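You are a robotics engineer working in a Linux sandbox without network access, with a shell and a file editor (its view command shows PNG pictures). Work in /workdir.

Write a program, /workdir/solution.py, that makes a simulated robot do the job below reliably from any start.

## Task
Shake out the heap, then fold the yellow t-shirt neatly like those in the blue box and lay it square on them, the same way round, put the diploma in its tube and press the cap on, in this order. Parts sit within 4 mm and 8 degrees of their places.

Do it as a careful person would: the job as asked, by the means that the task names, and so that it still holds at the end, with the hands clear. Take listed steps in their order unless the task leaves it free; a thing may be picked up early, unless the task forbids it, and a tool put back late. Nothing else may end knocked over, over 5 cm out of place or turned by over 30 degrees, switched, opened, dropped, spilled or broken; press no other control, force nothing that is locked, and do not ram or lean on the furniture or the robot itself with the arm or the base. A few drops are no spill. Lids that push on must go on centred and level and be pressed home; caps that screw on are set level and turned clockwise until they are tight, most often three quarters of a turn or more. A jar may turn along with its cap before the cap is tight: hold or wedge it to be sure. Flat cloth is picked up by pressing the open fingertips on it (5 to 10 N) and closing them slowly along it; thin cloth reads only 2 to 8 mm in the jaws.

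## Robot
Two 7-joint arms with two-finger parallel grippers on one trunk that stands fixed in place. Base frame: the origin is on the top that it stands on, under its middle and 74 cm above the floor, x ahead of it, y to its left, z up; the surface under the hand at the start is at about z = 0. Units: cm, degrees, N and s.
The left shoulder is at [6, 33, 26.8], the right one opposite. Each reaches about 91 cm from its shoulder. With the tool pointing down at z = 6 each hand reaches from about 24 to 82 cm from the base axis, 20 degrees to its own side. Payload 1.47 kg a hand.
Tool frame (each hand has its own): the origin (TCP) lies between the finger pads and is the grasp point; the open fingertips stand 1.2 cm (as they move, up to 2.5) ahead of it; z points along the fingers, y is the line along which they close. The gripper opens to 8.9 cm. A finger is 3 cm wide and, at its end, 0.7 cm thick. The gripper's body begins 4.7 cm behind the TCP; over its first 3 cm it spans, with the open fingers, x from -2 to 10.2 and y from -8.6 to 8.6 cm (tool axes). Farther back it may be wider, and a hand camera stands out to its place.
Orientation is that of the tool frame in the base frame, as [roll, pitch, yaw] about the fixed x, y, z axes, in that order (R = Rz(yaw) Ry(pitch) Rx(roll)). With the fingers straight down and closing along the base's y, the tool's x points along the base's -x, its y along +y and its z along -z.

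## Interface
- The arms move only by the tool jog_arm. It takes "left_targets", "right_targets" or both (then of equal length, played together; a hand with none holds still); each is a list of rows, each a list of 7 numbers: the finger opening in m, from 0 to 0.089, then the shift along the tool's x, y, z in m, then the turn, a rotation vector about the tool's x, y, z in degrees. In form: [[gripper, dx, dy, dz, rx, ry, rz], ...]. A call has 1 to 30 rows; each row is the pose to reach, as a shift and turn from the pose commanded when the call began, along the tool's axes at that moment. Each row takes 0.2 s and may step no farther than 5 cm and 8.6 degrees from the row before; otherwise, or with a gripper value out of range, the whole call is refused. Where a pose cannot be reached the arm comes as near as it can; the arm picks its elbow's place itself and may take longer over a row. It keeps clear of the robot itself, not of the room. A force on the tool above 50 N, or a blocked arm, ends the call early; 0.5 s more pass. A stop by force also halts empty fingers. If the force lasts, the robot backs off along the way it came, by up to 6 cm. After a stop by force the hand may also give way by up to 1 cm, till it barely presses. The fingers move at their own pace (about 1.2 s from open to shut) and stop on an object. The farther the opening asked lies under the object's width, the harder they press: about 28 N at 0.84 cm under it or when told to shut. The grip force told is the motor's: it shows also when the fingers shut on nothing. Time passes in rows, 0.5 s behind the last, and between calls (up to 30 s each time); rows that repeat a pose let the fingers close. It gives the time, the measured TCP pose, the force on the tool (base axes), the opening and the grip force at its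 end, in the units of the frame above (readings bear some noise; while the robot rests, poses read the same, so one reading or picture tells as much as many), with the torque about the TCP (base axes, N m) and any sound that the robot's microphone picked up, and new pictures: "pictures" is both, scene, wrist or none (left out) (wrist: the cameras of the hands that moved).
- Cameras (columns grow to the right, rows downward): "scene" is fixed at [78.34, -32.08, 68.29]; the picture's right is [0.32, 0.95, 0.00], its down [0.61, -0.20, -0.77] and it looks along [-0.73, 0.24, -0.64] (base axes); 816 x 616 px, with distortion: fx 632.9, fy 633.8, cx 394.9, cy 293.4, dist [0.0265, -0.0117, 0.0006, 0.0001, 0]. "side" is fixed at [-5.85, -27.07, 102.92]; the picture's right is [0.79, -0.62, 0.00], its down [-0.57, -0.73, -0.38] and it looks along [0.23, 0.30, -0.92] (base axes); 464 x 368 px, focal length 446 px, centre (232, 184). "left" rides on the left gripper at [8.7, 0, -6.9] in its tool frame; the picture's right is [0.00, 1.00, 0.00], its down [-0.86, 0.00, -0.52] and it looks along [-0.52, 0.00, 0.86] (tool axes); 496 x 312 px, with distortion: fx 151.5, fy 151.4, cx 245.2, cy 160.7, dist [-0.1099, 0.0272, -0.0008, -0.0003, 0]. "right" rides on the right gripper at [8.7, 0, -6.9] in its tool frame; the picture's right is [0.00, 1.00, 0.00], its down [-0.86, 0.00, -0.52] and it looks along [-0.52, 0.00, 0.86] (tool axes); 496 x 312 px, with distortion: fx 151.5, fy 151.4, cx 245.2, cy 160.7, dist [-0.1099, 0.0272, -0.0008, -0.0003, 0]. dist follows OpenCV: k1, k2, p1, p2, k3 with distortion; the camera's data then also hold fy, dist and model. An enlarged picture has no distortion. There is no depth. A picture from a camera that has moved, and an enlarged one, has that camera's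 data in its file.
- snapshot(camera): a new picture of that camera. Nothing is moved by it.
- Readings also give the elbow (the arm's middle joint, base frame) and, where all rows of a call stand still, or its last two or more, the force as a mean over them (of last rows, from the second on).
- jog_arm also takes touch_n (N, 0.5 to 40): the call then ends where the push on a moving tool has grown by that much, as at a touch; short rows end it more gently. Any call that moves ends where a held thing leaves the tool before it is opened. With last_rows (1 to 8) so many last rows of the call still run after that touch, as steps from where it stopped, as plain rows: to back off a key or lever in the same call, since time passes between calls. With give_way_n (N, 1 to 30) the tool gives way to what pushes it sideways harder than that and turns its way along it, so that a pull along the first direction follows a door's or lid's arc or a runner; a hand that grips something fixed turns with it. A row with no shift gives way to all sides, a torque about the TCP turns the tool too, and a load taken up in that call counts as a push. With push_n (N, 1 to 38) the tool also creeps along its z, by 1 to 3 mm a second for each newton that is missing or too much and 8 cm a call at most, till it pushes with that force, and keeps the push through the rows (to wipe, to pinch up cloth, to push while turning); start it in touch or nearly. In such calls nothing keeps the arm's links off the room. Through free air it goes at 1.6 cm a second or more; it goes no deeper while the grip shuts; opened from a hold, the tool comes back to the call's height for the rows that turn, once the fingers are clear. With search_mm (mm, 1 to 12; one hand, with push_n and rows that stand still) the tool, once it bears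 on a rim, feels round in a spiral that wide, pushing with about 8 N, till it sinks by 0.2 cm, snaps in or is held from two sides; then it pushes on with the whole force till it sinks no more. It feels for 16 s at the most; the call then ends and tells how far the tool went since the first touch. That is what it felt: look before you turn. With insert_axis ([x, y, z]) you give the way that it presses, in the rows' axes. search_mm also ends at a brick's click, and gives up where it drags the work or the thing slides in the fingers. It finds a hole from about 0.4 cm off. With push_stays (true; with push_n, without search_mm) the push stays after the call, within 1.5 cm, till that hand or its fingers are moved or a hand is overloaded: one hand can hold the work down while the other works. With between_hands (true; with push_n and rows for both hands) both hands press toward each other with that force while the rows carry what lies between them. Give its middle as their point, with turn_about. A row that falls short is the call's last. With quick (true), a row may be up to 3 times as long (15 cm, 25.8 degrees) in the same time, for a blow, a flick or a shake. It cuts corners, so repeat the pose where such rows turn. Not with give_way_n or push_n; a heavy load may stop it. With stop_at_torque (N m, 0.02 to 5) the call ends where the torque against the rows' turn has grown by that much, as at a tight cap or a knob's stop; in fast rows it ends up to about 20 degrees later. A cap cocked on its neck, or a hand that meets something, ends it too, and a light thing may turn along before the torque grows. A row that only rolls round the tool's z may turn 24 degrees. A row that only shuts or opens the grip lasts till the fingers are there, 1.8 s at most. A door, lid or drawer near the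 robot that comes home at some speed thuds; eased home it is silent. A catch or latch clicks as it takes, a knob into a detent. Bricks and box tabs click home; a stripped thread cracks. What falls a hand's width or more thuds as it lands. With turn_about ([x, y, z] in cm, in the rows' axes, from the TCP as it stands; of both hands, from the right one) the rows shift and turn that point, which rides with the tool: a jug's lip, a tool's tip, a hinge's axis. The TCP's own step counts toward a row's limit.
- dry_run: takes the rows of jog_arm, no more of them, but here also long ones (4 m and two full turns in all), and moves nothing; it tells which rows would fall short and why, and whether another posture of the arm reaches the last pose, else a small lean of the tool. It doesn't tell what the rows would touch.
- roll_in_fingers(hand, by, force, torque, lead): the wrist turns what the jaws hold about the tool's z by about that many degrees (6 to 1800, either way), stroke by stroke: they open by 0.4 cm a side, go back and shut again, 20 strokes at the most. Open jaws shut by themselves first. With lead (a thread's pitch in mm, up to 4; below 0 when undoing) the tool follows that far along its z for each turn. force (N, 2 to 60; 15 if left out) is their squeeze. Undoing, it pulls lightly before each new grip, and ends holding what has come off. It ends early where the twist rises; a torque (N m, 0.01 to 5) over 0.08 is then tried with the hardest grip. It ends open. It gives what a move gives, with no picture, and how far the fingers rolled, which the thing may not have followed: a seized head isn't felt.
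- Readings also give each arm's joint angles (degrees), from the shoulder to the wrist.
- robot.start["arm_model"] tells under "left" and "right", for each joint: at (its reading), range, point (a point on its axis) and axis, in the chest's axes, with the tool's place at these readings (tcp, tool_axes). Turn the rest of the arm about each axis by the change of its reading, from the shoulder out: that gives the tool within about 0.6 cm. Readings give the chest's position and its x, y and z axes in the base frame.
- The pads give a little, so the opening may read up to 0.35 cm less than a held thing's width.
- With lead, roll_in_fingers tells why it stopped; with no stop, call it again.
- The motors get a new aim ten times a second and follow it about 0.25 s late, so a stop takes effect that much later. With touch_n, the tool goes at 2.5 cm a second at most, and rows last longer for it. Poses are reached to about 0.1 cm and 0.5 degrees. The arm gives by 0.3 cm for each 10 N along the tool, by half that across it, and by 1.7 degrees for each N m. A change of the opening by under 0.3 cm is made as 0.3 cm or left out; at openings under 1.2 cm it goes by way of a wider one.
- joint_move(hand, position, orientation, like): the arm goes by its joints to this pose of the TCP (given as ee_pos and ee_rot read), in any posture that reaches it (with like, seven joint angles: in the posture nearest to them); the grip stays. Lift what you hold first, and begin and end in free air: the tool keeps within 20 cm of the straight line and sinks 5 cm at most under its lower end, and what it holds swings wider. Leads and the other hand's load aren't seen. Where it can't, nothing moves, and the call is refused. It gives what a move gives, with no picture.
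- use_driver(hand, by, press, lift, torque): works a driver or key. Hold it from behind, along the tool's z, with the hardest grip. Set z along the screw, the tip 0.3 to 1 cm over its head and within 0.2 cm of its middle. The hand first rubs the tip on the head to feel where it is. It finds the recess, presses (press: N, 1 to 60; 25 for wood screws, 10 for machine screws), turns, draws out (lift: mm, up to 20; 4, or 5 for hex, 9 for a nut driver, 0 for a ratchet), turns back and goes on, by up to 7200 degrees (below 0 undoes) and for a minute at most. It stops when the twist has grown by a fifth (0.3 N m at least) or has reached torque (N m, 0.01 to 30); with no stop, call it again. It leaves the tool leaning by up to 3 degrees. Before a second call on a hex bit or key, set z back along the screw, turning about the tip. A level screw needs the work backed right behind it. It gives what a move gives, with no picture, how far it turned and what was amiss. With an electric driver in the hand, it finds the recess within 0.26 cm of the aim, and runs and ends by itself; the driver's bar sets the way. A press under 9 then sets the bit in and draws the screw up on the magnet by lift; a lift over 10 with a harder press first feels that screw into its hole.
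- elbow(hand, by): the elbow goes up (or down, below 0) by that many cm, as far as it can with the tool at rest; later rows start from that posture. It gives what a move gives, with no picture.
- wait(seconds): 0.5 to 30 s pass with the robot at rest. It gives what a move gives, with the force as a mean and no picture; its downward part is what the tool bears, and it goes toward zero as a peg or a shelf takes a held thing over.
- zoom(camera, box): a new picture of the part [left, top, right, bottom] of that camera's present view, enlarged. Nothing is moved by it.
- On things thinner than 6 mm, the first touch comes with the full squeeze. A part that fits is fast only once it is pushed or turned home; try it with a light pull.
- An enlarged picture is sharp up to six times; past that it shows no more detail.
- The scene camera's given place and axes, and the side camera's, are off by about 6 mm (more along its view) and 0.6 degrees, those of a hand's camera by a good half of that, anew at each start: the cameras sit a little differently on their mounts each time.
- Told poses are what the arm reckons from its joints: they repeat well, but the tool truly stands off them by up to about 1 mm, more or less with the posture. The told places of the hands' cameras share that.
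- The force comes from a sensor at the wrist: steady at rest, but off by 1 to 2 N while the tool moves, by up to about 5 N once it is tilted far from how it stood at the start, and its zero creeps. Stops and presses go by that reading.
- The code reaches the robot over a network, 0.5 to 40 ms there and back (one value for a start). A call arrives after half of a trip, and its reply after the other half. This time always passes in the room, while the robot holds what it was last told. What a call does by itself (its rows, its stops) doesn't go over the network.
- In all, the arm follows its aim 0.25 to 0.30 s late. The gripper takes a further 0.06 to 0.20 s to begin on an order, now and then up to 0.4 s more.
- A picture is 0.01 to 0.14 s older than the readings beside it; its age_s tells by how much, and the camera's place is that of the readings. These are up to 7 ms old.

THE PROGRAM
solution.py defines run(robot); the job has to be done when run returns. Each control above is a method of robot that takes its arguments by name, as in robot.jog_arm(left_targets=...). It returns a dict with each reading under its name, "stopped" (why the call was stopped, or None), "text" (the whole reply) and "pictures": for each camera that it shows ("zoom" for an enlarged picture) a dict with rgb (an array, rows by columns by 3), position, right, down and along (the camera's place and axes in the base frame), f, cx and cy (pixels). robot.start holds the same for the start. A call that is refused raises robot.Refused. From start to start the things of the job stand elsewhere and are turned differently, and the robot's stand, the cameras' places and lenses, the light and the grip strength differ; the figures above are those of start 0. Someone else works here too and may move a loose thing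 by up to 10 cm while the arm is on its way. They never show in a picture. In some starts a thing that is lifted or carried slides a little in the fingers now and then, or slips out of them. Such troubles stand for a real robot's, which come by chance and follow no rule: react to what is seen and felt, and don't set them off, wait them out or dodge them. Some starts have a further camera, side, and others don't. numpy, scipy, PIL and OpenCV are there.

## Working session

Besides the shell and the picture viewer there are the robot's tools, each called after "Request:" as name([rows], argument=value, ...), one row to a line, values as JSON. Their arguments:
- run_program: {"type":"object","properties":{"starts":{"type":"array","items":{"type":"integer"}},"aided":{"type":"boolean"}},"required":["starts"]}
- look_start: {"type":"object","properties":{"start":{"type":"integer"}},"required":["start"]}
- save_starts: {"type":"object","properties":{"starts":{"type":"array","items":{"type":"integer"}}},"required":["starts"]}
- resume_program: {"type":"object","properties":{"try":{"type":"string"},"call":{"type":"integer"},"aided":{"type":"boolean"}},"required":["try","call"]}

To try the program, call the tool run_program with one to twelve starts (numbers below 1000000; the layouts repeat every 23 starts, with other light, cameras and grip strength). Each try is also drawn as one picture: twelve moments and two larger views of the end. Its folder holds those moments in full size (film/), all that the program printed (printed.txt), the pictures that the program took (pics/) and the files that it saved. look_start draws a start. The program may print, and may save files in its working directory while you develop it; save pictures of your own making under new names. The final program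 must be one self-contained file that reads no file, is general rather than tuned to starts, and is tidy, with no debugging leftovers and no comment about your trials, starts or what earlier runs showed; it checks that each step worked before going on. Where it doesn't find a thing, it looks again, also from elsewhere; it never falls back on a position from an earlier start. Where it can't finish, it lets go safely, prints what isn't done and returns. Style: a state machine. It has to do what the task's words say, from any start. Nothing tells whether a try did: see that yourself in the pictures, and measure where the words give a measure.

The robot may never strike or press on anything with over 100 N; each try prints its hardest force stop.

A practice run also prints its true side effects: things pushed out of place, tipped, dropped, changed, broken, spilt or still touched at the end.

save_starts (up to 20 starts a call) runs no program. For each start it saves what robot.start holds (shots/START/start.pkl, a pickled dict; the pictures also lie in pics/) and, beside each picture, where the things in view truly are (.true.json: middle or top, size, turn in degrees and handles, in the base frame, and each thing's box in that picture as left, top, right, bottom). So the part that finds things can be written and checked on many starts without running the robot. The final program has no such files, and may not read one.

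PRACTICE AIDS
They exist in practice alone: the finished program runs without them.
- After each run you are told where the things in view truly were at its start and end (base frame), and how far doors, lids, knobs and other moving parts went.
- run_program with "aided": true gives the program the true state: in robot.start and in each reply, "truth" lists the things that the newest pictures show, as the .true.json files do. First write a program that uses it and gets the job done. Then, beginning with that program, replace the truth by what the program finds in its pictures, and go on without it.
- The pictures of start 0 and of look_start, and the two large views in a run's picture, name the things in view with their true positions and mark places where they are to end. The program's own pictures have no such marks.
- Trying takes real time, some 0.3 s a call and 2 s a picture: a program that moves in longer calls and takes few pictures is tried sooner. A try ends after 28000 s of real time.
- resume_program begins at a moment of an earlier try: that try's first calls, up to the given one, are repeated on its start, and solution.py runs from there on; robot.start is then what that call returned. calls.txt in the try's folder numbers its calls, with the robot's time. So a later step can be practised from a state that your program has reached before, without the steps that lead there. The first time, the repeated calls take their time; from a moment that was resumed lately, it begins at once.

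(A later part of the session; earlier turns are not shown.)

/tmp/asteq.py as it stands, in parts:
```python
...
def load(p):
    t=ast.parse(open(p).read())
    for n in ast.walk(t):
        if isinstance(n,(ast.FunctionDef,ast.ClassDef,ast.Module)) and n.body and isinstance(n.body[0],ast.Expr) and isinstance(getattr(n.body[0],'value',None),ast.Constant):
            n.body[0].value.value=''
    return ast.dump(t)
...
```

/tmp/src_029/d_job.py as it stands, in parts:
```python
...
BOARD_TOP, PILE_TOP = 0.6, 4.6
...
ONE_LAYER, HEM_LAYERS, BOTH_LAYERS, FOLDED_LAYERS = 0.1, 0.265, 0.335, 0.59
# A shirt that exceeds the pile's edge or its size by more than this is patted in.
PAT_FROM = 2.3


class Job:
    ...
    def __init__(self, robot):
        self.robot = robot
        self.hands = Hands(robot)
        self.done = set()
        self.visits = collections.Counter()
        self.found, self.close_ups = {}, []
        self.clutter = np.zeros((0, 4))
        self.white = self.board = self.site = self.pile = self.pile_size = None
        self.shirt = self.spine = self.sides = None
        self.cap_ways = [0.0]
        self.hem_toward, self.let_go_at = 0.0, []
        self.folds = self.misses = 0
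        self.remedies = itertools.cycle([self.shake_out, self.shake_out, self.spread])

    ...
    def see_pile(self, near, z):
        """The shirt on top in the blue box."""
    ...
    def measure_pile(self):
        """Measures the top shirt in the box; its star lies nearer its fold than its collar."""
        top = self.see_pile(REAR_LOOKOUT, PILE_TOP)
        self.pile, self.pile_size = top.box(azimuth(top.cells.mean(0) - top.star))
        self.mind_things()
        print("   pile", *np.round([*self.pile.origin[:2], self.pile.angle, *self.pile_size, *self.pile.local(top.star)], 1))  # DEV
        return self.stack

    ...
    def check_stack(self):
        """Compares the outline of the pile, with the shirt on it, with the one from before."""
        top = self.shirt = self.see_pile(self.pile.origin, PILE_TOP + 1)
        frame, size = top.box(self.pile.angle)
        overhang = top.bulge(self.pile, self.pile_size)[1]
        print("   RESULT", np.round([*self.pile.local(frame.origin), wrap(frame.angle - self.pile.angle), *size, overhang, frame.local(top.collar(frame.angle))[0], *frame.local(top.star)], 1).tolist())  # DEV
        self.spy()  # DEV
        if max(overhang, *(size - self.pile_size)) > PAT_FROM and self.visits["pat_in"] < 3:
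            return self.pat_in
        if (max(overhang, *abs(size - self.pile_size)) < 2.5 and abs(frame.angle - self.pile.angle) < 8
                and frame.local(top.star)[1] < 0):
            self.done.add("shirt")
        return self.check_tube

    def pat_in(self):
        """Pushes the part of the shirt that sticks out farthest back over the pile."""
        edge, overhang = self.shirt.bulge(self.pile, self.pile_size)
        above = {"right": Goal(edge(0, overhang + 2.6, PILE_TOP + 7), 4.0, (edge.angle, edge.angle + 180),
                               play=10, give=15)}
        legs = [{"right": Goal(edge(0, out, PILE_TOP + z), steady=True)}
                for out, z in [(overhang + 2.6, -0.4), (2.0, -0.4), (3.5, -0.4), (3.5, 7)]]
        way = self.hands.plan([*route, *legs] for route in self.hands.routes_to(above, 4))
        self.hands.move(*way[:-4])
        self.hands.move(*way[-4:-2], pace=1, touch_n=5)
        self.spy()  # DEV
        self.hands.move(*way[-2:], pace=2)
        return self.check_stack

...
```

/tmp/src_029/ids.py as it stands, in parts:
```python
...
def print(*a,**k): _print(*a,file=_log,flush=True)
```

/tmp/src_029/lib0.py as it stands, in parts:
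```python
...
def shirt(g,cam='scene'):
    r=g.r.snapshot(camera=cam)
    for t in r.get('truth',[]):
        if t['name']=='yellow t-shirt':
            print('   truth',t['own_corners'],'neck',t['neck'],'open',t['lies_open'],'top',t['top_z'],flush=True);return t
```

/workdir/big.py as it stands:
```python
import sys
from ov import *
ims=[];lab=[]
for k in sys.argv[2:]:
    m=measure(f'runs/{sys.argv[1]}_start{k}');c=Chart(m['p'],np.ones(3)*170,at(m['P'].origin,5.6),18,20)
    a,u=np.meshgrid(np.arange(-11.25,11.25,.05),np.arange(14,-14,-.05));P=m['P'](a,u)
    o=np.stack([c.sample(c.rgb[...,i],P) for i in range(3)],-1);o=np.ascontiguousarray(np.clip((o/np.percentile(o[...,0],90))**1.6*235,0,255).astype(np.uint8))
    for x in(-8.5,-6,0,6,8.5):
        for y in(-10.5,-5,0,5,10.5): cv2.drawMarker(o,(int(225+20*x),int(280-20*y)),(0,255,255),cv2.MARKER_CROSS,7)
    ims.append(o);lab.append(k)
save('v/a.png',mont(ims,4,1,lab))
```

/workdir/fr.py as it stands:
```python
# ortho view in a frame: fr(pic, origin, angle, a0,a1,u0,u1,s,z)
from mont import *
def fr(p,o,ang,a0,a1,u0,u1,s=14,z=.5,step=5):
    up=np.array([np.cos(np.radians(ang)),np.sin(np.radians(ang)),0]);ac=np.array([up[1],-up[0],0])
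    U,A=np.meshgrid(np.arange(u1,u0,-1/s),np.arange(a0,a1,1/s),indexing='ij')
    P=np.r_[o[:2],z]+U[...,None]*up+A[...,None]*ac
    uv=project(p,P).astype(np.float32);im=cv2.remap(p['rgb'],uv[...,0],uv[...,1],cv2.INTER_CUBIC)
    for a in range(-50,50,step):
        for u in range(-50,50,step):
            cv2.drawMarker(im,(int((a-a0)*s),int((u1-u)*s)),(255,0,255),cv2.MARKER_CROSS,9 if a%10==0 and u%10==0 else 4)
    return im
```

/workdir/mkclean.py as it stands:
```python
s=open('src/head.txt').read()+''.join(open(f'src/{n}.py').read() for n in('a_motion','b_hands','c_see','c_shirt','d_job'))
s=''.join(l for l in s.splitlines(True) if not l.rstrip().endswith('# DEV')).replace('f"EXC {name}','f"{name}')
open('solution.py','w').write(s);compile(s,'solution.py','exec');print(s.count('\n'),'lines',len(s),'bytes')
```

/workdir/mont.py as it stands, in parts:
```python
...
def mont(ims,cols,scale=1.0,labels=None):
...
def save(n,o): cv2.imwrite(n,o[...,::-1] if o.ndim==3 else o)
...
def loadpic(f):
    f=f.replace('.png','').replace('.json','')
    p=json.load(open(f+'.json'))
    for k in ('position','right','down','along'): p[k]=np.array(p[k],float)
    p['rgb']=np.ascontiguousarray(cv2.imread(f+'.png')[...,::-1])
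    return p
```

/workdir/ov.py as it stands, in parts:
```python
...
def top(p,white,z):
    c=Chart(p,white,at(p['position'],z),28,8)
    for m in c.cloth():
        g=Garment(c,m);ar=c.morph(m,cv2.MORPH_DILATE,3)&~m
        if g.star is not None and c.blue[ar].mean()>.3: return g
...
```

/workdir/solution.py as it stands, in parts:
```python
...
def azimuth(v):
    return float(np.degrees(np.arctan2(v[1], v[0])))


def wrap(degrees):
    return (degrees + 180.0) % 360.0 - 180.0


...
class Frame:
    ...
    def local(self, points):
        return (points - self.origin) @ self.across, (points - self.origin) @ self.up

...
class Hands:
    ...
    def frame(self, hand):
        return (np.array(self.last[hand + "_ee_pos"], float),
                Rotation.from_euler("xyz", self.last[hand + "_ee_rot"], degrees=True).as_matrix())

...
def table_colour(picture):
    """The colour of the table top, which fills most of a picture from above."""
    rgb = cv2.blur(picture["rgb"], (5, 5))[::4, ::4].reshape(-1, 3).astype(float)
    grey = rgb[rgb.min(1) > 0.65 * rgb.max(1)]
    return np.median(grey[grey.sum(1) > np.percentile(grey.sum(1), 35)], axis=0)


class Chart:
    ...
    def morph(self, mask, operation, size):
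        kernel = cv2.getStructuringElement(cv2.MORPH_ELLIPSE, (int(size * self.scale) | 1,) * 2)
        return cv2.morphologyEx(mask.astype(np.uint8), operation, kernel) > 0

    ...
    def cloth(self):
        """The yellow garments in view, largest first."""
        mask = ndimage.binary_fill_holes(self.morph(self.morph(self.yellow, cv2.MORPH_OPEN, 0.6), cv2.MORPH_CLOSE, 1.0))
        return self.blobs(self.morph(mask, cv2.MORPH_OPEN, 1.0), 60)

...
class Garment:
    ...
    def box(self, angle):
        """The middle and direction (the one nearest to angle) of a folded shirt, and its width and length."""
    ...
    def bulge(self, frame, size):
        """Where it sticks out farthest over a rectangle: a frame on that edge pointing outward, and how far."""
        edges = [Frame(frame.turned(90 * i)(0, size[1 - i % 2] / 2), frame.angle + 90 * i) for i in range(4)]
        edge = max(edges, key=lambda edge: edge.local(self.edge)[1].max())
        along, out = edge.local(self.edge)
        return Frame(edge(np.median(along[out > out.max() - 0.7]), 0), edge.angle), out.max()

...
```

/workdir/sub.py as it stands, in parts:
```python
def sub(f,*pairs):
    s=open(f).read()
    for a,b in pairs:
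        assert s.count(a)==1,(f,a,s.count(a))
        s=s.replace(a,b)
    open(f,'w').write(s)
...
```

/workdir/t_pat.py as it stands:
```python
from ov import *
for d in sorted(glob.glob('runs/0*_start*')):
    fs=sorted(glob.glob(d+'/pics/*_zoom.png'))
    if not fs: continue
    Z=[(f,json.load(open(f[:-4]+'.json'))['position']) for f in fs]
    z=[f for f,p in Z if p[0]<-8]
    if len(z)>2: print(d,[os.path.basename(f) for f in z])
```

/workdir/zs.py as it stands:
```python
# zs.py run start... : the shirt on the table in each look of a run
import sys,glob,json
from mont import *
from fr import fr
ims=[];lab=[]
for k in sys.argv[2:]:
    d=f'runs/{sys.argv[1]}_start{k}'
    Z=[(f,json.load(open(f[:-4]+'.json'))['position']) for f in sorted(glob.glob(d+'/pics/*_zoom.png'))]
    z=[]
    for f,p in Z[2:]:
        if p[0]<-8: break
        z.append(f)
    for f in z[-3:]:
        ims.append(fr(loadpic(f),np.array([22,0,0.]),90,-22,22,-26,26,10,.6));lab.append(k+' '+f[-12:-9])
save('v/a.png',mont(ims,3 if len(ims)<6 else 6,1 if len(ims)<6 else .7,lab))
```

```bash
cd /workdir && cat > t_pat2.py <<'E'
from ov import *
ims=[];lab=[]
for d in ['runs/024_start25','runs/024_start26','runs/024_start39','runs/026_start81','runs/029_start114','runs/022_start49','runs/022_start58']:
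    Z=[(f,json.load(open(f[:-4]+'.json'))['position']) for f in sorted(glob.glob(d+'/pics/*_zoom.png'))]
    white=table_colour(loadpic(Z[0][0]));z=[f for f,p in Z if p[0]<-8]
    a=top(loadpic(z[0]),white,4.6);P,S=a.box(azimuth(a.cells.mean(0)-a.star))
    for f in z[1:]:
        p=loadpic(f);b=top(p,white,5.6);F,S2=b.box(P.angle)
        e1,o1=b.bulge(P,S);e2,o2=b.bulge(F,S2)
        print(d[5:],'overhang %.1f at %d'%(o1,wrap(e1.angle-P.angle)),np.round(P.local(e1.origin),1),'out %.1f at %d'%(o2,wrap(e2.angle-P.angle)),np.round(P.local(e2.origin),1),'dsize',(S2-S).round(1))
        ims.append(cv2.resize(fr(p,P.origin,P.angle,-16,16,-16,16,14,5.6),(300,300),interpolation=cv2.INTER_AREA));lab.append(d[9:])
save('v/a.png',mont(ims,4,1,lab))
E
python t_pat2.py; diff <(sed -n '/def pat_in/,/return self.check_stack/p' runs/024_start25/solution.py) <(sed -n '/def pat_in/,/return self.check_stack/p' solution.py)
```

```text
024_start25 overhang 2.0 at -180 [ -4.5 -10.8] out 0.7 at -86 [8.3 4.3] dsize [0.6 1.4]
024_start25 overhang 1.8 at -180 [ -4.2 -10.8] out 0.7 at -86 [8.3 4.3] dsize [0.6 1.3]
024_start25 overhang 1.8 at -180 [ -4.3 -10.8] out 0.6 at -86 [8.4 3.6] dsize [0.6 1.3]
024_start25 overhang 1.9 at -180 [ -4.3 -10.8] out 0.7 at -86 [8.3 4.4] dsize [0.6 1.3]
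024_start26 overhang 3.1 at 90 [-8.4  3.1] out 2.0 at 86 [-9.5  3.5] dsize [1.4 1.7]
024_start26 overhang 2.0 at 90 [-8.4  2.7] out 1.6 at 85 [-8.8  3.2] dsize [1.1 1.8]
024_start26 overhang 2.0 at -90 [8.4 7.2] out 1.6 at 85 [-8.7  3. ] dsize [1.1 1.8]
024_start26 overhang 2.7 at 90 [-8.4  1.9] out 1.6 at 87 [-9.5  2.1] dsize [1.  1.8]
024_start39 overhang 1.4 at 0 [ 1.6 10.3] out 0.7 at -91 [8.5 3.6] dsize [0.4 1.4]
024_start39 overhang 1.4 at 0 [-5.6 10.3] out 0.7 at -91 [8.4 3.4] dsize [0.4 1.2]
024_start39 overhang 1.3 at 0 [-5.4 10.3] out 0.8 at -92 [8.4 3.7] dsize [0.4 1.3]
024_start39 overhang 1.3 at 0 [-1.6 10.3] out 0.7 at -91 [8.5 3.7] dsize [0.4 1.3]
026_start81 overhang 2.6 at 90 [-8.4  3.2] out 1.5 at -89 [ 8.7 -0.2] dsize [2.1 3. ]
026_start81 overhang 2.3 at -180 [  4.5 -10.4] out 1.5 at -87 [ 8.8 -0. ] dsize [1.6 3.4]
029_start114 overhang 2.2 at 90 [-8.5  6.5] out 1.6 at 89 [-9.1  6.5] dsize [0.6 1.3]
022_start49 overhang 2.3 at 90 [-8.4  4.4] out 1.4 at 87 [-9.2  4.5] dsize [1.8 1.9]
022_start58 overhang 2.5 at -90 [8.5 6.6] out 1.3 at -95 [9.7 6.5] dsize [0.7 1.1]
4c4,5
<         above = {"right": Goal(edge(0, overhang + 2.6, PILE_TOP + 7), 4.0, (edge.angle, edge.angle + 180), play=10, give=15)}
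---
>         above = {"right": Goal(edge(0, overhang + 2.6, PILE_TOP + 7), 4.0, (edge.angle, edge.angle + 180),
>                                play=10, give=15)}
10d10
<         self.spy()  # DEV
```

View /workdir/v/a.png

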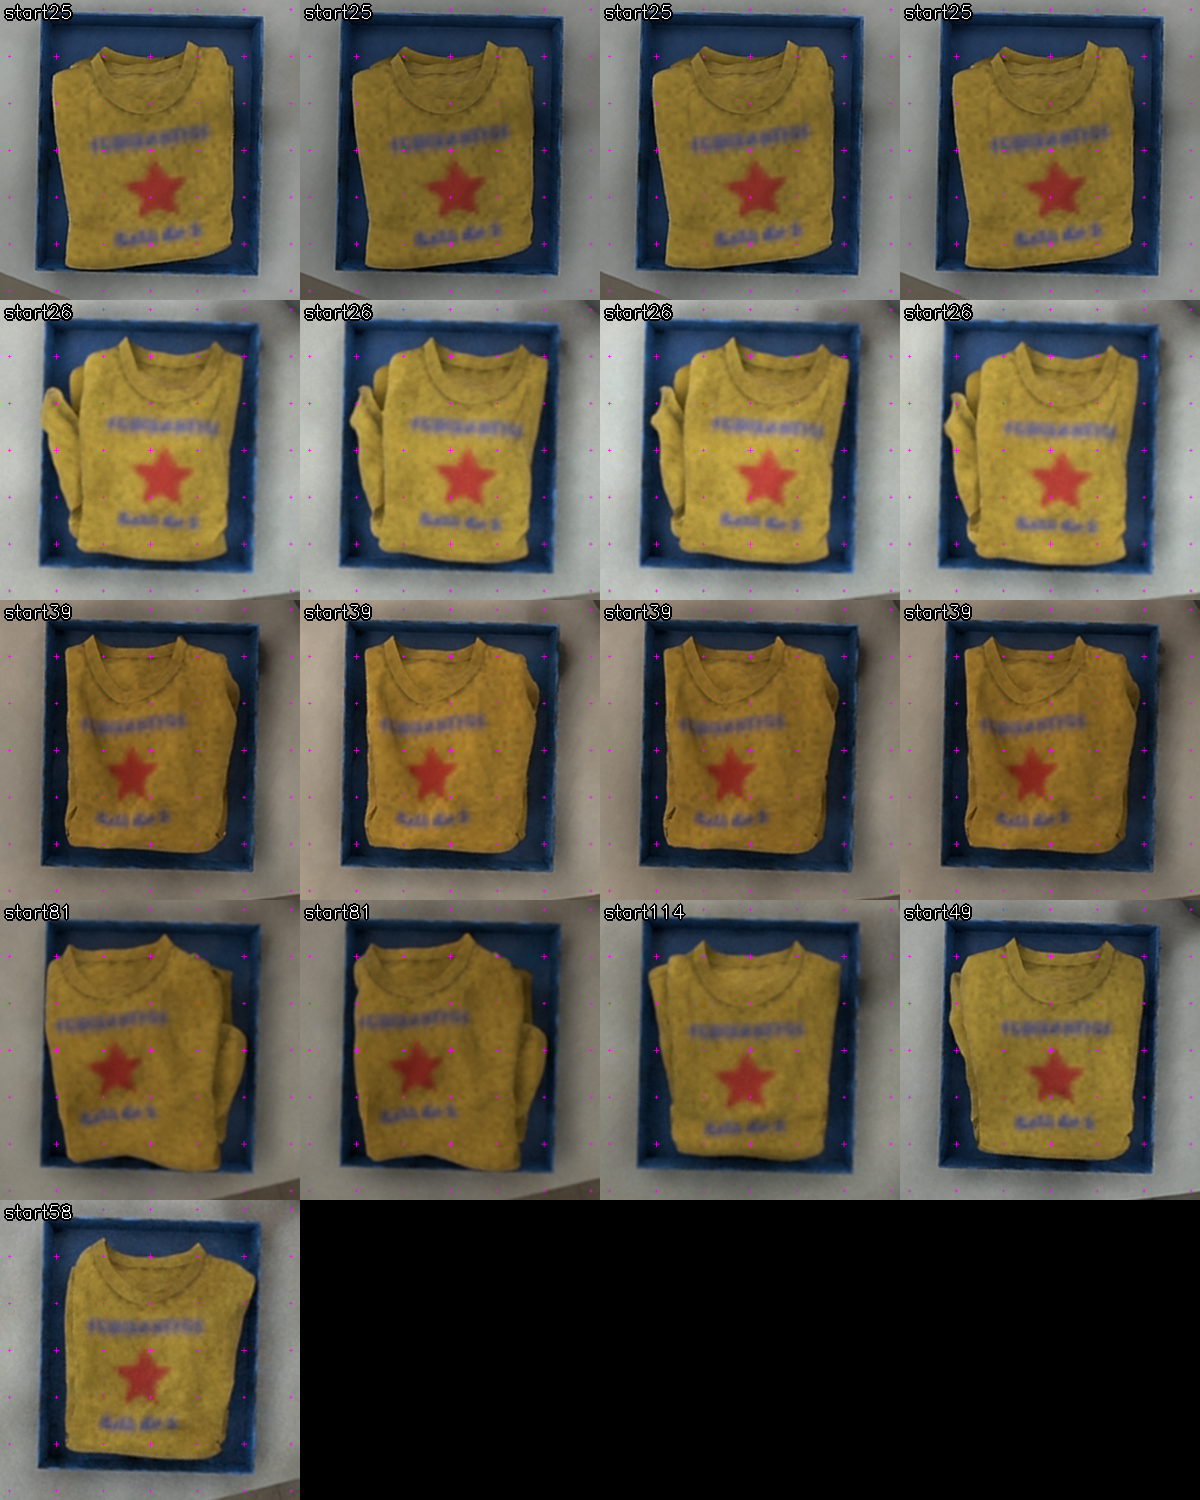

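```bash
cd /workdir && cat > e30.py <<'E'
from sub import *
sub('src/d_job.py',
('''# A shirt that exceeds the pile's edge or its size by more than this is patted in.
PAT_FROM = 2.3
''','''# How far a neat shirt may be off the pile's edges and size, and how far a part may stick out of it.
OFF_PILE, STICKING_OUT = 2.5, 1.5
'''),
('''        self.shirt = self.spine = self.sides = None
''','''        self.shirt = self.spine = self.sides = self.bulge = None
'''),
('''        top = self.shirt = self.see_pile(self.pile.origin, PILE_TOP + 1)
''','''        top = self.see_pile(self.pile.origin, PILE_TOP + 1)
'''),
('''        overhang = top.bulge(self.pile, self.pile_size)[1]
''','''        too_far = max(top.bulge(self.pile, self.pile_size)[1], *abs(size - self.pile_size)) - OFF_PILE
        too_ragged = top.bulge(frame, size)[1] - STICKING_OUT
'''),
('''        if max(overhang, *(size - self.pile_size)) > PAT_FROM and self.visits["pat_in"] < 3:
            return self.pat_in
        if (max(overhang, *abs(size - self.pile_size)) < 2.5 and abs(frame.angle - self.pile.angle) < 8
                and frame.local(top.star)[1] < 0):
''','''        if max(too_far, too_ragged) > -0.2 and self.visits["pat_in"] < 3:
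            self.bulge = top.bulge(self.pile, self.pile_size) if too_far > too_ragged else top.bulge(frame, size - 1)
            return self.pat_in
        if max(too_far, too_ragged) < 0 and abs(frame.angle - self.pile.angle) < 8 and frame.local(top.star)[1] < 0:
'''),
('''        edge, overhang = self.shirt.bulge(self.pile, self.pile_size)
''','''        edge, overhang = self.bulge
'''))
E
python e30.py && python mkclean.py && awk 'length>120' solution.py; diff src/final_029.txt solution.py; grep -n "PAT_FROM" solution.py
cat > t_pat3.py <<'E'
# the new check_stack and the planning of its pat, on saved pictures
import glob,json
from mont import *
G={};exec(open('solution.py').read(),G)
def top(p,white,z):
    c=G['Chart'](p,white,G['at'](p['position'],z),28,6)
    for m in c.cloth():
        g=G['Garment'](c,m);ar=c.morph(m,cv2.MORPH_DILATE,3)&~m
        if g.star is not None and c.blue[ar].mean()>.3: return g
import collections
for d in sorted(glob.glob('runs/02[569]_start*')):
    Z=[(f,json.load(open(f[:-4]+'.json'))['position']) for f in sorted(glob.glob(d+'/pics/*_zoom.png'))]
    white=G['table_colour'](loadpic(Z[0][0]));z=[f for f,p in Z if p[0]<-8]
    j=G['Job'].__new__(G['Job']);j.done=set();j.visits=collections.Counter();j.mind_things=lambda:None;j.bulge=None
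    j.see_pile=lambda n,h:top(loadpic(z[0]),white,h);j.measure_pile()
    j.see_pile=lambda n,h:top(loadpic(z[1]),white,h);r=j.check_stack().__name__
    if r!='check_tube' or not j.done: print(d,r,j.done,np.round(j.pile.local(j.bulge[0].origin),1),round(j.bulge[1],1))
print('ok')
E
python t_pat3.py; OMP_NUM_THREADS=1 timeout 200 python fake2.py 022 49 2>&1 | tail -5
```

```text
1666 lines 87989 bytes
1004,1005c1004,1005
< # A shirt that exceeds the pile's edge or its size by more than this is patted in.
< PAT_FROM = 2.3
---
> # How far a neat shirt may be off the pile's edges and size, and how far a part may stick out of it.
> OFF_PILE, STICKING_OUT = 2.5, 1.5
1019c1019
<         self.shirt = self.spine = self.sides = None
---
>         self.shirt = self.spine = self.sides = self.bulge = None
1493c1493
<         top = self.shirt = self.see_pile(self.pile.origin, PILE_TOP + 1)
---
>         top = self.see_pile(self.pile.origin, PILE_TOP + 1)
1495,1496c1495,1498
<         overhang = top.bulge(self.pile, self.pile_size)[1]
<         if max(overhang, *(size - self.pile_size)) > PAT_FROM and self.visits["pat_in"] < 3:
---
>         too_far = max(top.bulge(self.pile, self.pile_size)[1], *abs(size - self.pile_size)) - OFF_PILE
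>         too_ragged = top.bulge(frame, size)[1] - STICKING_OUT
>         if max(too_far, too_ragged) > -0.2 and self.visits["pat_in"] < 3:
>             self.bulge = top.bulge(self.pile, self.pile_size) if too_far > too_ragged else top.bulge(frame, size - 1)
1498,1499c1500
<         if (max(overhang, *abs(size - self.pile_size)) < 2.5 and abs(frame.angle - self.pile.angle) < 8
<                 and frame.local(top.star)[1] < 0):
---
>         if max(too_far, too_ragged) < 0 and abs(frame.angle - self.pile.angle) < 8 and frame.local(top.star)[1] < 0:
1505c1506
<         edge, overhang = self.shirt.bulge(self.pile, self.pile_size)
---
>         edge, overhang = self.bulge
runs/026_start81 pat_in set() [-8.4  3.6] 2.6
runs/029_start114 pat_in set() [-8.6  6.5] 2.0
ok
--- 49
```

Request:
run_program(starts=[114,117,118,119,120,121,122,123,124,125,126,127])

```text
start 114: the program ran to its end; ended at 282 s after 131 calls; force stops 0; side effects: none; picture: runs/030_start114/film.png
truly, at the start (base frame, cm): yellow t-shirt middle [17.2, -12.8, 3.2], its own corners (two of the hem, then the upper outer ends) [[25.1, -12.4, 0.2], [17.9, -13.3, 0.1], [12.2, -3.0, 0.1], [22.7, -20.5, 0.1]], the middle of its top edge [8.8, -10.6, 0.5], 20% lying open; rolled diploma middle [41.0, -18.4, 8.0], turned 0.0 degrees; gold tube cap middle [41.0, -26.9, 1.6], turned 0.0 degrees; blue diploma tube middle [41.0, -9.9, 8.5], turned 0.0 degrees; diploma board middle [41.0, -17.9, 2.3], turned 0.0 degrees
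truly, at the end (base frame, cm): yellow t-shirt middle [-24.2, -17.9, 6.2], its own corners (two of the hem, then the upper outer ends) [[-30.1, -8.3, 5.6], [-20.7, -8.6, 6.0], [-27.2, -12.5, 5.9], [-22.3, -14.0, 6.3]], the middle of its top edge [-25.4, -7.6, 4.7], 25% lying open; rolled diploma middle [41.1, -9.9, 8.4], turned 2.0 degrees; gold tube cap middle [41.1, -9.9, 16.1], turned 2.0 degrees; blue diploma tube middle [41.1, -9.9, 8.5], turned 2.0 degrees; tea towel middle [34.2, 29.1, 2.5], its own corners [[36.4, 26.7, 0.2], [31.9, 42.9, 0.0], [39.6, 34.9, 0.8], [38.9, 14.9, 0.1]], 17% lying open; diploma board middle [41.0, -17.9, 2.3], turned 0.0 degrees

start 117: the program ran to its end; ended at 336 s after 149 calls; force stops 0; side effects: none; picture: runs/030_start117/film.png
truly, at the start (base frame, cm): yellow t-shirt middle [17.2, -12.8, 3.2], its own corners (two of the hem, then the upper outer ends) [[25.1, -12.4, 0.2], [17.9, -13.3, 0.1], [12.2, -3.0, 0.1], [22.7, -20.5, 0.1]], the middle of its top edge [8.8, -10.6, 0.5], 20% lying open; rolled diploma middle [41.0, -18.4, 8.0], turned 0.0 degrees; gold tube cap middle [41.0, -26.9, 1.6], turned 0.0 degrees; blue diploma tube middle [41.0, -9.9, 8.5], turned 0.0 degrees; diploma board middle [41.0, -17.9, 2.3], turned 0.0 degrees
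truly, at the end (base frame, cm): yellow t-shirt middle [-23.2, -18.1, 6.2], its own corners (two of the hem, then the upper outer ends) [[-32.7, -12.7, 4.7], [-20.9, -10.2, 5.2], [-26.2, -14.6, 5.8], [-23.6, -13.0, 6.3]], the middle of its top edge [-25.9, -6.6, 4.7], 27% lying open; rolled diploma middle [41.1, -9.8, 8.4], turned 2.0 degrees; gold tube cap middle [41.1, -9.9, 16.1], turned 7.0 degrees; blue diploma tube middle [41.1, -9.9, 8.5], turned 3.0 degrees; tea towel middle [34.2, 29.1, 2.5], its own corners [[36.4, 26.7, 0.2], [31.9, 42.9, 0.0], [39.6, 34.7, 0.6], [38.9, 15.0, 0.1]], 17% lying open; diploma board middle [41.0, -17.9, 2.3], turned 0.0 degrees

start 118: the program ran to its end; ended at 279 s after 128 calls; force stops 0; side effects: none; picture: runs/030_start118/film.png
truly, at the start (base frame, cm): yellow t-shirt middle [17.2, -12.8, 3.2], its own corners (two of the hem, then the upper outer ends) [[25.1, -12.4, 0.2], [17.9, -13.3, 0.1], [12.2, -3.0, 0.1], [22.7, -20.5, 0.1]], the middle of its top edge [8.8, -10.6, 0.5], 20% lying open; rolled diploma middle [41.0, -18.4, 8.0], turned 0.0 degrees; gold tube cap middle [41.0, -26.9, 1.6], turned 0.0 degrees; blue diploma tube middle [41.0, -9.9, 8.5], turned 0.0 degrees; diploma board middle [41.0, -17.9, 2.3], turned 0.0 degrees
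truly, at the end (base frame, cm): yellow t-shirt middle [-23.1, -19.1, 6.0], its own corners (two of the hem, then the upper outer ends) [[-26.4, -8.8, 5.2], [-20.1, -10.5, 5.4], [-24.3, -11.7, 6.0], [-18.0, -16.0, 6.7]], the middle of its top edge [-21.8, -8.8, 4.7], 27% lying open; rolled diploma middle [41.1, -9.9, 8.4], turned 2.0 degrees; gold tube cap middle [41.1, -9.9, 16.1], turned 1.0 degrees; blue diploma tube middle [41.1, -9.9, 8.5], turned 1.0 degrees; tea towel middle [34.2, 29.1, 2.5], its own corners [[36.4, 26.7, 0.2], [31.9, 42.9, 0.0], [39.7, 35.0, 1.1], [39.0, 14.9, 0.1]], 17% lying open; diploma board middle [41.0, -17.9, 2.3], turned 0.0 degrees

start 119: the program ran to its end; ended at 316 s after 130 calls; force stops 0; side effects: none; picture: runs/030_start119/film.png
truly, at the start (base frame, cm): yellow t-shirt middle [17.8, -11.0, 3.2], its own corners (two of the hem, then the upper outer ends) [[9.9, -11.5, 0.2], [17.1, -10.6, 0.1], [22.7, -20.8, 0.1], [12.3, -3.3, 0.1]], the middle of its top edge [26.2, -13.2, 0.5], 20% lying open; rolled diploma middle [41.0, -18.4, 8.0], turned 0.0 degrees; gold tube cap middle [41.0, -26.9, 1.6], turned 0.0 degrees; blue diploma tube middle [41.0, -9.9, 8.5], turned 0.0 degrees; diploma board middle [41.0, -17.9, 2.3], turned 0.0 degrees
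truly, at the end (base frame, cm): yellow t-shirt middle [-23.0, -15.7, 6.0], its own corners (two of the hem, then the upper outer ends) [[-30.1, -8.1, 5.5], [-22.0, -5.6, 5.1], [-24.8, -12.9, 5.9], [-20.1, -10.0, 6.4]], the middle of its top edge [-27.8, -5.5, 4.8], 26% lying open; rolled diploma middle [41.2, -9.8, 8.4], turned 2.0 degrees; gold tube cap middle [41.1, -9.9, 16.1], turned 2.0 degrees; blue diploma tube middle [41.1, -9.8, 8.5], turned 2.0 degrees; diploma board middle [41.0, -17.9, 2.3], turned 0.0 degrees; tea towel middle [34.2, 29.2, 2.5], its own corners [[36.4, 26.7, 0.2], [31.9, 42.9, 0.0], [39.6, 34.8, 0.6], [38.8, 14.9, 0.1]], 17% lying open

start 120: the program ran to its end; ended at 321 s after 148 calls; force stops 0; side effects: none; picture: runs/030_start120/film.png
truly, at the start (base frame, cm): yellow t-shirt middle [17.8, -11.0, 3.2], its own corners (two of the hem, then the upper outer ends) [[9.9, -11.5, 0.2], [17.1, -10.6, 0.1], [22.7, -20.8, 0.1], [12.3, -3.3, 0.1]], the middle of its top edge [26.2, -13.2, 0.5], 20% lying open; rolled diploma middle [41.0, -18.4, 8.0], turned 0.0 degrees; gold tube cap middle [41.0, -26.9, 1.6], turned 0.0 degrees; blue diploma tube middle [41.0, -9.9, 8.5], turned 0.0 degrees; diploma board middle [41.0, -17.9, 2.3], turned 0.0 degrees
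truly, at the end (base frame, cm): yellow t-shirt middle [-23.5, -19.4, 6.3], its own corners (two of the hem, then the upper outer ends) [[-30.6, -12.7, 4.9], [-16.6, -13.6, 6.7], [-27.0, -15.5, 5.0], [-21.6, -15.7, 6.7]], the middle of its top edge [-27.3, -8.0, 4.5], 26% lying open; rolled diploma middle [41.1, -9.8, 8.4], turned 1.0 degrees; gold tube cap middle [41.1, -9.9, 16.1], turned 1.0 degrees; blue diploma tube middle [41.1, -9.9, 8.5], turned 1.0 degrees; tea towel middle [34.2, 29.2, 2.5], its own corners [[36.4, 26.7, 0.2], [31.9, 42.9, 0.0], [39.6, 34.9, 0.7], [39.0, 15.0, 0.1]], 17% lying open; diploma board middle [41.0, -17.9, 2.3], turned 0.0 degrees

start 121: the program ran to its end; ended at 273 s after 126 calls; force stops 0; side effects: none; picture: runs/030_start121/film.png
truly, at the start (base frame, cm): yellow t-shirt middle [17.2, -12.8, 3.2], its own corners (two of the hem, then the upper outer ends) [[25.1, -12.4, 0.2], [17.9, -13.3, 0.1], [12.2, -3.0, 0.1], [22.7, -20.5, 0.1]], the middle of its top edge [8.8, -10.6, 0.5], 20% lying open; rolled diploma middle [41.0, -18.4, 8.0], turned 0.0 degrees; gold tube cap middle [41.0, -26.9, 1.6], turned 0.0 degrees; blue diploma tube middle [41.0, -9.9, 8.5], turned 0.0 degrees; diploma board middle [41.0, -17.9, 2.3], turned 0.0 degrees
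truly, at the end (base frame, cm): yellow t-shirt middle [-26.5, -18.2, 6.3], its own corners (two of the hem, then the upper outer ends) [[-28.3, -7.7, 5.6], [-23.7, -11.1, 6.3], [-25.8, -12.2, 6.0], [-25.1, -14.0, 6.8]], the middle of its top edge [-24.7, -7.4, 4.7], 25% lying open; rolled diploma middle [41.0, -10.0, 8.4], turned 1.0 degrees; gold tube cap middle [41.0, -10.0, 16.1], turned 2.0 degrees; blue diploma tube middle [41.0, -10.0, 8.5], turned 1.0 degrees; diploma board middle [41.0, -17.9, 2.3], turned 0.0 degrees; tea towel middle [34.2, 29.1, 2.5], its own corners [[36.4, 26.7, 0.2], [31.9, 42.9, 0.0], [39.7, 34.9, 1.2], [38.9, 14.9, 0.1]], 17% lying open

start 122: the program ran to its end; ended at 279 s after 124 calls; force stops 0; side effects: none; picture: runs/030_start122/film.png
truly, at the start (base frame, cm): yellow t-shirt middle [17.8, -11.0, 3.2], its own corners (two of the hem, then the upper outer ends) [[9.9, -11.5, 0.2], [17.1, -10.6, 0.1], [22.7, -20.8, 0.1], [12.3, -3.3, 0.1]], the middle of its top edge [26.2, -13.2, 0.5], 20% lying open; rolled diploma middle [41.0, -18.4, 8.0], turned 0.0 degrees; gold tube cap middle [41.0, -26.9, 1.6], turned 0.0 degrees; blue diploma tube middle [41.0, -9.9, 8.5], turned 0.0 degrees; diploma board middle [41.0, -17.9, 2.3], turned 0.0 degrees
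truly, at the end (base frame, cm): yellow t-shirt middle [-24.1, -16.1, 6.5], its own corners (two of the hem, then the upper outer ends) [[-26.5, -7.3, 5.4], [-22.0, -7.1, 6.3], [-28.4, -10.7, 6.3], [-22.2, -13.5, 6.5]], the middle of its top edge [-25.2, -5.2, 4.7], 24% lying open; rolled diploma middle [40.9, -9.8, 8.4], turned 0.0 degrees; gold tube cap middle [41.1, -9.9, 16.1], turned 0.0 degrees; blue diploma tube middle [41.1, -9.9, 8.5], turned 0.0 degrees; tea towel middle [34.2, 29.2, 2.5], its own corners [[36.4, 26.7, 0.2], [31.9, 42.9, 0.0], [39.6, 34.9, 0.8], [38.8, 15.0, 0.1]], 17% lying open; diploma board middle [41.0, -17.9, 2.3], turned 0.0 degrees

start 123: the program ran to its end; ended at 485 s after 187 calls; force stops 0; side effects: none; picture: runs/030_start123/film.png
truly, at the start (base frame, cm): yellow t-shirt middle [17.2, -12.8, 3.2], its own corners (two of the hem, then the upper outer ends) [[25.1, -12.4, 0.2], [17.9, -13.3, 0.1], [12.2, -3.0, 0.1], [22.7, -20.5, 0.1]], the middle of its top edge [8.8, -10.6, 0.5], 20% lying open; rolled diploma middle [41.0, -18.4, 8.0], turned 0.0 degrees; gold tube cap middle [41.0, -26.9, 1.6], turned 0.0 degrees; blue diploma tube middle [41.0, -9.9, 8.5], turned 0.0 degrees; diploma board middle [41.0, -17.9, 2.3], turned 0.0 degrees
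truly, at the end (base frame, cm): yellow t-shirt middle [-26.0, -20.2, 6.2], its own corners (two of the hem, then the upper outer ends) [[-30.3, -10.3, 5.2], [-20.3, -11.3, 5.8], [-27.6, -14.2, 5.3], [-20.4, -17.2, 7.3]], the middle of its top edge [-26.6, -9.3, 4.7], 26% lying open; rolled diploma middle [41.1, -10.0, 8.4], turned -8.0 degrees; gold tube cap middle [41.1, -9.9, 16.1], turned 2.0 degrees; blue diploma tube middle [41.1, -9.9, 8.5], turned 1.0 degrees; tea towel middle [34.2, 29.1, 2.5], its own corners [[36.4, 26.7, 0.2], [31.9, 42.9, 0.0], [39.6, 34.9, 0.8], [38.9, 14.9, 0.1]], 17% lying open; diploma board middle [41.0, -17.9, 2.3], turned 0.0 degrees

start 124: the program ran to its end; ended at 433 s after 256 calls; force stops 0; side effects: none; picture: runs/030_start124/film.png
truly, at the start (base frame, cm): yellow t-shirt middle [17.2, -12.8, 3.2], its own corners (two of the hem, then the upper outer ends) [[25.1, -12.4, 0.2], [17.9, -13.3, 0.1], [12.2, -3.0, 0.1], [22.7, -20.5, 0.1]], the middle of its top edge [8.8, -10.6, 0.5], 20% lying open; rolled diploma middle [41.0, -18.4, 8.0], turned 0.0 degrees; gold tube cap middle [41.0, -26.9, 1.6], turned 0.0 degrees; blue diploma tube middle [41.0, -9.9, 8.5], turned 0.0 degrees; diploma board middle [41.0, -17.9, 2.3], turned 0.0 degrees
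truly, at the end (base frame, cm): yellow t-shirt middle [-23.1, -16.9, 6.1], its own corners (two of the hem, then the upper outer ends) [[-25.2, -7.1, 6.0], [-16.3, -8.2, 5.2], [-23.4, -12.5, 6.2], [-21.7, -15.4, 5.6]], the middle of its top edge [-21.9, -6.0, 4.7], 27% lying open; rolled diploma middle [41.1, -9.9, 8.4], turned 1.0 degrees; gold tube cap middle [41.1, -9.9, 16.1], turned -159.0 degrees; blue diploma tube middle [41.1, -9.9, 8.5], turned 1.0 degrees; tea towel middle [34.2, 29.2, 2.5], its own corners [[36.4, 26.7, 0.2], [31.9, 42.9, 0.0], [39.7, 34.9, 1.0], [39.0, 15.2, 0.1]], 17% lying open; diploma board middle [41.0, -17.9, 2.3], turned 0.0 degrees
put_cap_on: stopped in row 15 (right hand): the held thing left the tool; the commanded pose is now the measured one
put_cap_on: the cap is not in the fingers

start 125: the program ran to its end; ended at 318 s after 127 calls; force stops 0; side effects: none; picture: runs/030_start125/film.png
truly, at the start (base frame, cm): yellow t-shirt middle [17.8, -11.0, 3.2], its own corners (two of the hem, then the upper outer ends) [[9.9, -11.5, 0.2], [17.1, -10.6, 0.1], [22.7, -20.8, 0.1], [12.3, -3.3, 0.1]], the middle of its top edge [26.2, -13.2, 0.5], 20% lying open; rolled diploma middle [41.0, -18.4, 8.0], turned 0.0 degrees; gold tube cap middle [41.0, -26.9, 1.6], turned 0.0 degrees; blue diploma tube middle [41.0, -9.9, 8.5], turned 0.0 degrees; diploma board middle [41.0, -17.9, 2.3], turned 0.0 degrees
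truly, at the end (base frame, cm): yellow t-shirt middle [-28.0, -14.0, 6.4], its own corners (two of the hem, then the upper outer ends) [[-30.9, -4.5, 5.3], [-25.2, -5.2, 5.2], [-30.2, -9.3, 7.1], [-22.7, -11.9, 7.8]], the middle of its top edge [-27.4, -3.1, 4.7], 25% lying open; rolled diploma middle [40.9, -9.9, 8.4], turned -11.0 degrees; gold tube cap middle [41.0, -9.9, 16.1], turned 1.0 degrees; blue diploma tube middle [41.0, -9.9, 8.5], turned 1.0 degrees; diploma board middle [41.0, -17.9, 2.3], turned 0.0 degrees; tea towel middle [34.2, 29.2, 2.5], its own corners [[36.4, 26.7, 0.2], [31.9, 42.9, 0.0], [39.6, 34.9, 0.8], [39.0, 15.2, 0.1]], 17% lying open

start 126: the program ran to its end; ended at 295 s after 131 calls; force stops 0; side effects: none; picture: runs/030_start126/film.png
truly, at the start (base frame, cm): yellow t-shirt middle [17.8, -11.0, 3.2], its own corners (two of the hem, then the upper outer ends) [[9.9, -11.5, 0.2], [17.1, -10.6, 0.1], [22.7, -20.8, 0.1], [12.3, -3.3, 0.1]], the middle of its top edge [26.2, -13.2, 0.5], 20% lying open; rolled diploma middle [41.0, -18.4, 8.0], turned 0.0 degrees; gold tube cap middle [41.0, -26.9, 1.6], turned 0.0 degrees; blue diploma tube middle [41.0, -9.9, 8.5], turned 0.0 degrees; diploma board middle [41.0, -17.9, 2.3], turned 0.0 degrees
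truly, at the end (base frame, cm): yellow t-shirt middle [-24.4, -19.7, 6.2], its own corners (two of the hem, then the upper outer ends) [[-24.9, -12.0, 6.4], [-20.7, -11.5, 5.3], [-27.3, -15.1, 6.0], [-21.6, -18.1, 6.9]], the middle of its top edge [-21.8, -8.9, 4.7], 26% lying open; rolled diploma middle [41.0, -9.8, 8.4], turned 2.0 degrees; gold tube cap middle [41.1, -9.9, 16.1], turned 3.0 degrees; blue diploma tube middle [41.1, -9.9, 8.5], turned 2.0 degrees; tea towel middle [34.2, 29.1, 2.5], its own corners [[36.4, 26.7, 0.2], [31.9, 42.9, 0.0], [39.6, 34.8, 0.8], [38.8, 14.9, 0.1]], 17% lying open; diploma board middle [41.0, -17.9, 2.3], turned 0.0 degrees

start 127: the program ran to its end; ended at 292 s after 129 calls; force stops 0; side effects: none; picture: runs/030_start127/film.png
truly, at the start (base frame, cm): yellow t-shirt middle [17.2, -12.8, 3.2], its own corners (two of the hem, then the upper outer ends) [[25.1, -12.4, 0.2], [17.9, -13.3, 0.1], [12.2, -3.0, 0.1], [22.7, -20.5, 0.1]], the middle of its top edge [8.8, -10.6, 0.5], 20% lying open; rolled diploma middle [41.0, -18.4, 8.0], turned 0.0 degrees; gold tube cap middle [41.0, -26.9, 1.6], turned 0.0 degrees; blue diploma tube middle [41.0, -9.9, 8.5], turned 0.0 degrees; diploma board middle [41.0, -17.9, 2.3], turned 0.0 degrees
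truly, at the end (base frame, cm): yellow t-shirt middle [-26.1, -19.1, 6.4], its own corners (two of the hem, then the upper outer ends) [[-24.5, -9.7, 6.1], [-21.7, -12.9, 7.4], [-25.3, -13.9, 7.4], [-23.7, -16.5, 7.6]], the middle of its top edge [-24.2, -8.8, 5.3], 25% lying open; rolled diploma middle [41.1, -9.8, 8.4], turned 3.0 degrees; gold tube cap middle [41.1, -9.9, 16.1], turned 4.0 degrees; blue diploma tube middle [41.1, -9.9, 8.5], turned 2.0 degrees; diploma board middle [41.0, -17.9, 2.3], turned 0.0 degrees; tea towel middle [34.2, 29.2, 2.5], its own corners [[36.4, 26.7, 0.2], [31.9, 42.9, 0.0], [39.7, 35.0, 1.2], [39.0, 15.0, 0.1]], 17% lying open
```

```bash
cd /workdir && cp solution.py src/final_030.txt && python t_pat.py | grep 030; python ov.py 030; for d in runs/030_start*; do [ -s $d/printed.txt ] && echo $d && cat $d/printed.txt; done; true
```

```text
runs/030_start117 ['083_zoom.png', '104_zoom.png', '110_zoom.png', '117_zoom.png', '124_zoom.png']
runs/030_start120 ['080_zoom.png', '101_zoom.png', '108_zoom.png', '115_zoom.png', '122_zoom.png']
030_start114   L  1.9  1.5  0.2 R  0.1 -0.0 -0.4 ends  0.5  1.1 ang -0.1 dsize  0.3  1.4 out 1.3 collar -0.2 star  0.1 -0.5
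030_start117   L  0.6  1.0  0.0 R  1.7  1.5  0.1 ends  1.5  1.1 ang -2.5 dsize  0.5  2.0 out 1.2 collar  1.2 star  0.8  0.8
030_start118   L  0.6  0.7  0.2 R  2.3  1.7  0.6 ends  0.3  1.4 ang -3.7 dsize  1.1  1.3 out 0.9 collar -0.9 star  0.7 -0.9
030_start119   L  1.1  0.8  0.3 R  0.3  0.1 -0.3 ends  1.3  0.5 ang  0.4 dsize  0.4  1.4 out 0.6 collar -0.6 star -0.4  0.2
030_start120   L  1.8  1.8  0.3 R  0.8  1.7 -0.3 ends  1.9  0.6 ang  3.5 dsize  0.9  2.2 out 1.5 collar  1.1 star -0.1  0.6
030_start121   L  0.1  0.1  0.0 R  1.8  1.6  0.2 ends  0.1  1.3 ang -2.0 dsize  0.3  1.1 out 1.1 collar -0.4 star -0.2 -0.8
030_start122   L  0.1 -0.0 -0.1 R  0.4  0.5 -0.5 ends  1.0  1.2 ang -1.9 dsize -0.3  1.6 out 0.6 collar -0.7 star -0.3 -0.2
030_start123   L  0.6  0.5  0.2 R  1.3  0.9  0.1 ends  0.7  1.0 ang -3.3 dsize  0.6  1.0 out 0.7 collar -0.9 star  0.1  0.0
030_start124   L  0.1  0.0  0.5 R  1.9  1.5  0.6 ends  0.3  1.2 ang -3.5 dsize  0.7  1.3 out 0.8 collar -1.2 star  0.5 -0.7
030_start125   L  0.2  0.2 -0.3 R  0.6 -0.1 -0.3 ends  1.1  0.8 ang -1.1 dsize -0.3  1.2 out 0.6 collar  0.3 star -0.2 -0.1
030_start126   L  0.3  0.3  0.4 R  0.6  0.4 -0.3 ends  0.1  1.6 ang -2.7 dsize  0.2  1.1 out 0.4 collar  0.1 star  0.3 -0.7
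030_start127   L  1.0  0.8  0.7 R  0.7  0.5 -0.4 ends -0.2  1.3 ang -1.4 dsize  0.4  0.7 out 0.7 collar -0.7 star -1.4 -0.3
median [0.6, 0.6, 0.2, 0.7, 0.7, -0.3, 0.6, 1.1, -2.0, 0.4, 1.3, 0.8, -0.5, -0.0, -0.2]
runs/030_start124
put_cap_on: stopped in row 15 (right hand): the held thing left the tool; the commanded pose is now the measured one
put_cap_on: the cap is not in the fingers
```

View /workdir/v/a.png

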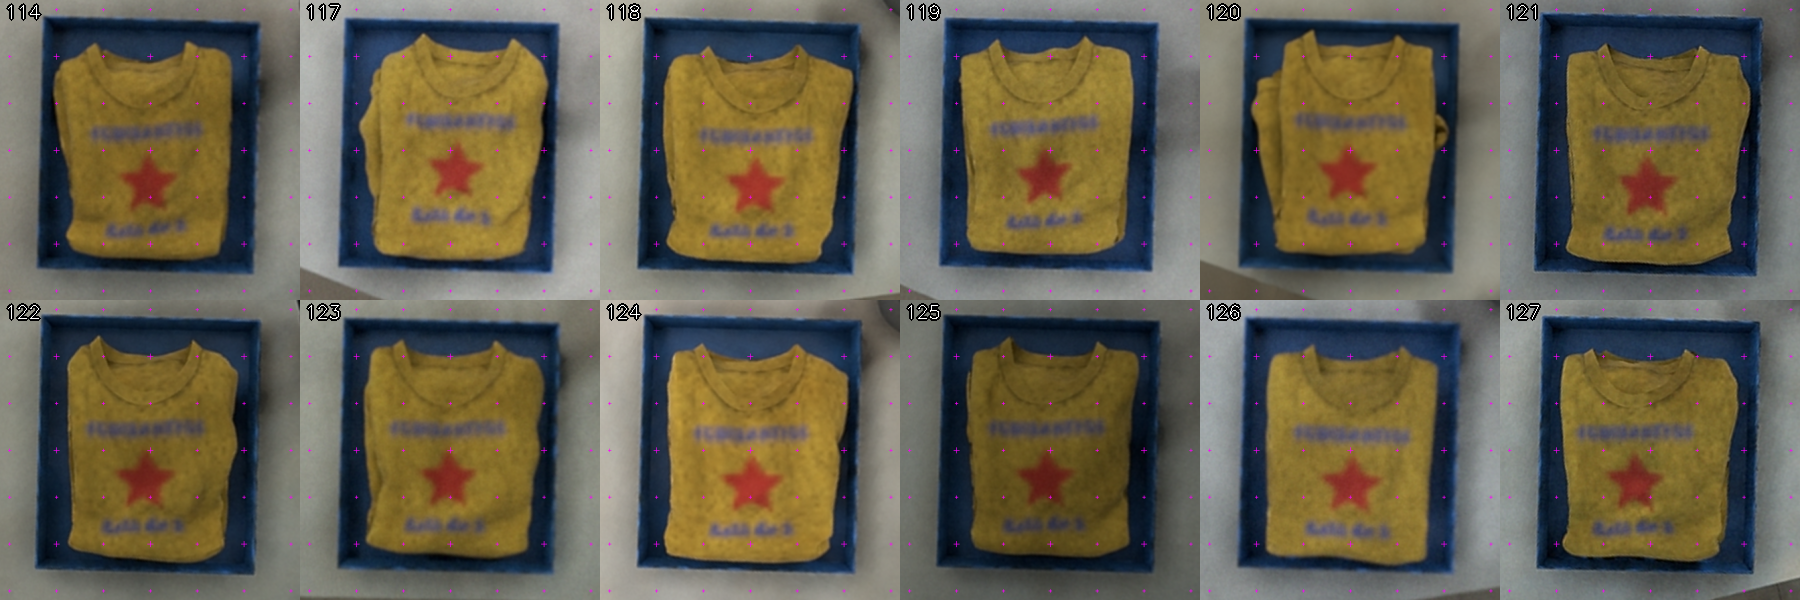

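```bash
cd /workdir && sed -i "s#for d in \[.*\]:#for d in ['runs/030_start117','runs/030_start120']:#" t_pat2.py && python t_pat2.py && python big.py 030 117 120 118 124 && cp v/a.png v/b.png && python zs.py 030 123 && cp v/a.png v/c.png
```

```text
030_start117 overhang 2.5 at 90 [-8.4  2.1] out 1.5 at 90 [-9.4  2.1] dsize [0.8 2.1]
030_start117 overhang 1.6 at 90 [-8.4  2.3] out 1.4 at 88 [-8.6  2.4] dsize [0.5 2.1]
030_start117 overhang 1.6 at 0 [-2.6 10.4] out 1.3 at 88 [-8.4  2.4] dsize [0.5 2.1]
030_start117 overhang 1.7 at -90 [8.4 4.3] out 1.2 at 87 [-8.2  2.2] dsize [0.5 2. ]
030_start120 overhang 2.3 at 0 [-4.3 10.4] out 1.5 at -86 [8.5 2.1] dsize [1.1 2.2]
030_start120 overhang 2.5 at 90 [-8.4  4. ] out 1.5 at -85 [8.2 2.2] dsize [1.1 2.2]
030_start120 overhang 2.2 at 0 [-4.1 10.4] out 1.5 at -87 [8.9 1.9] dsize [0.8 2.2]
030_start120 overhang 1.9 at 0 [-4.2 10.4] out 1.5 at -86 [8.6 1.8] dsize [0.9 2.2]
```

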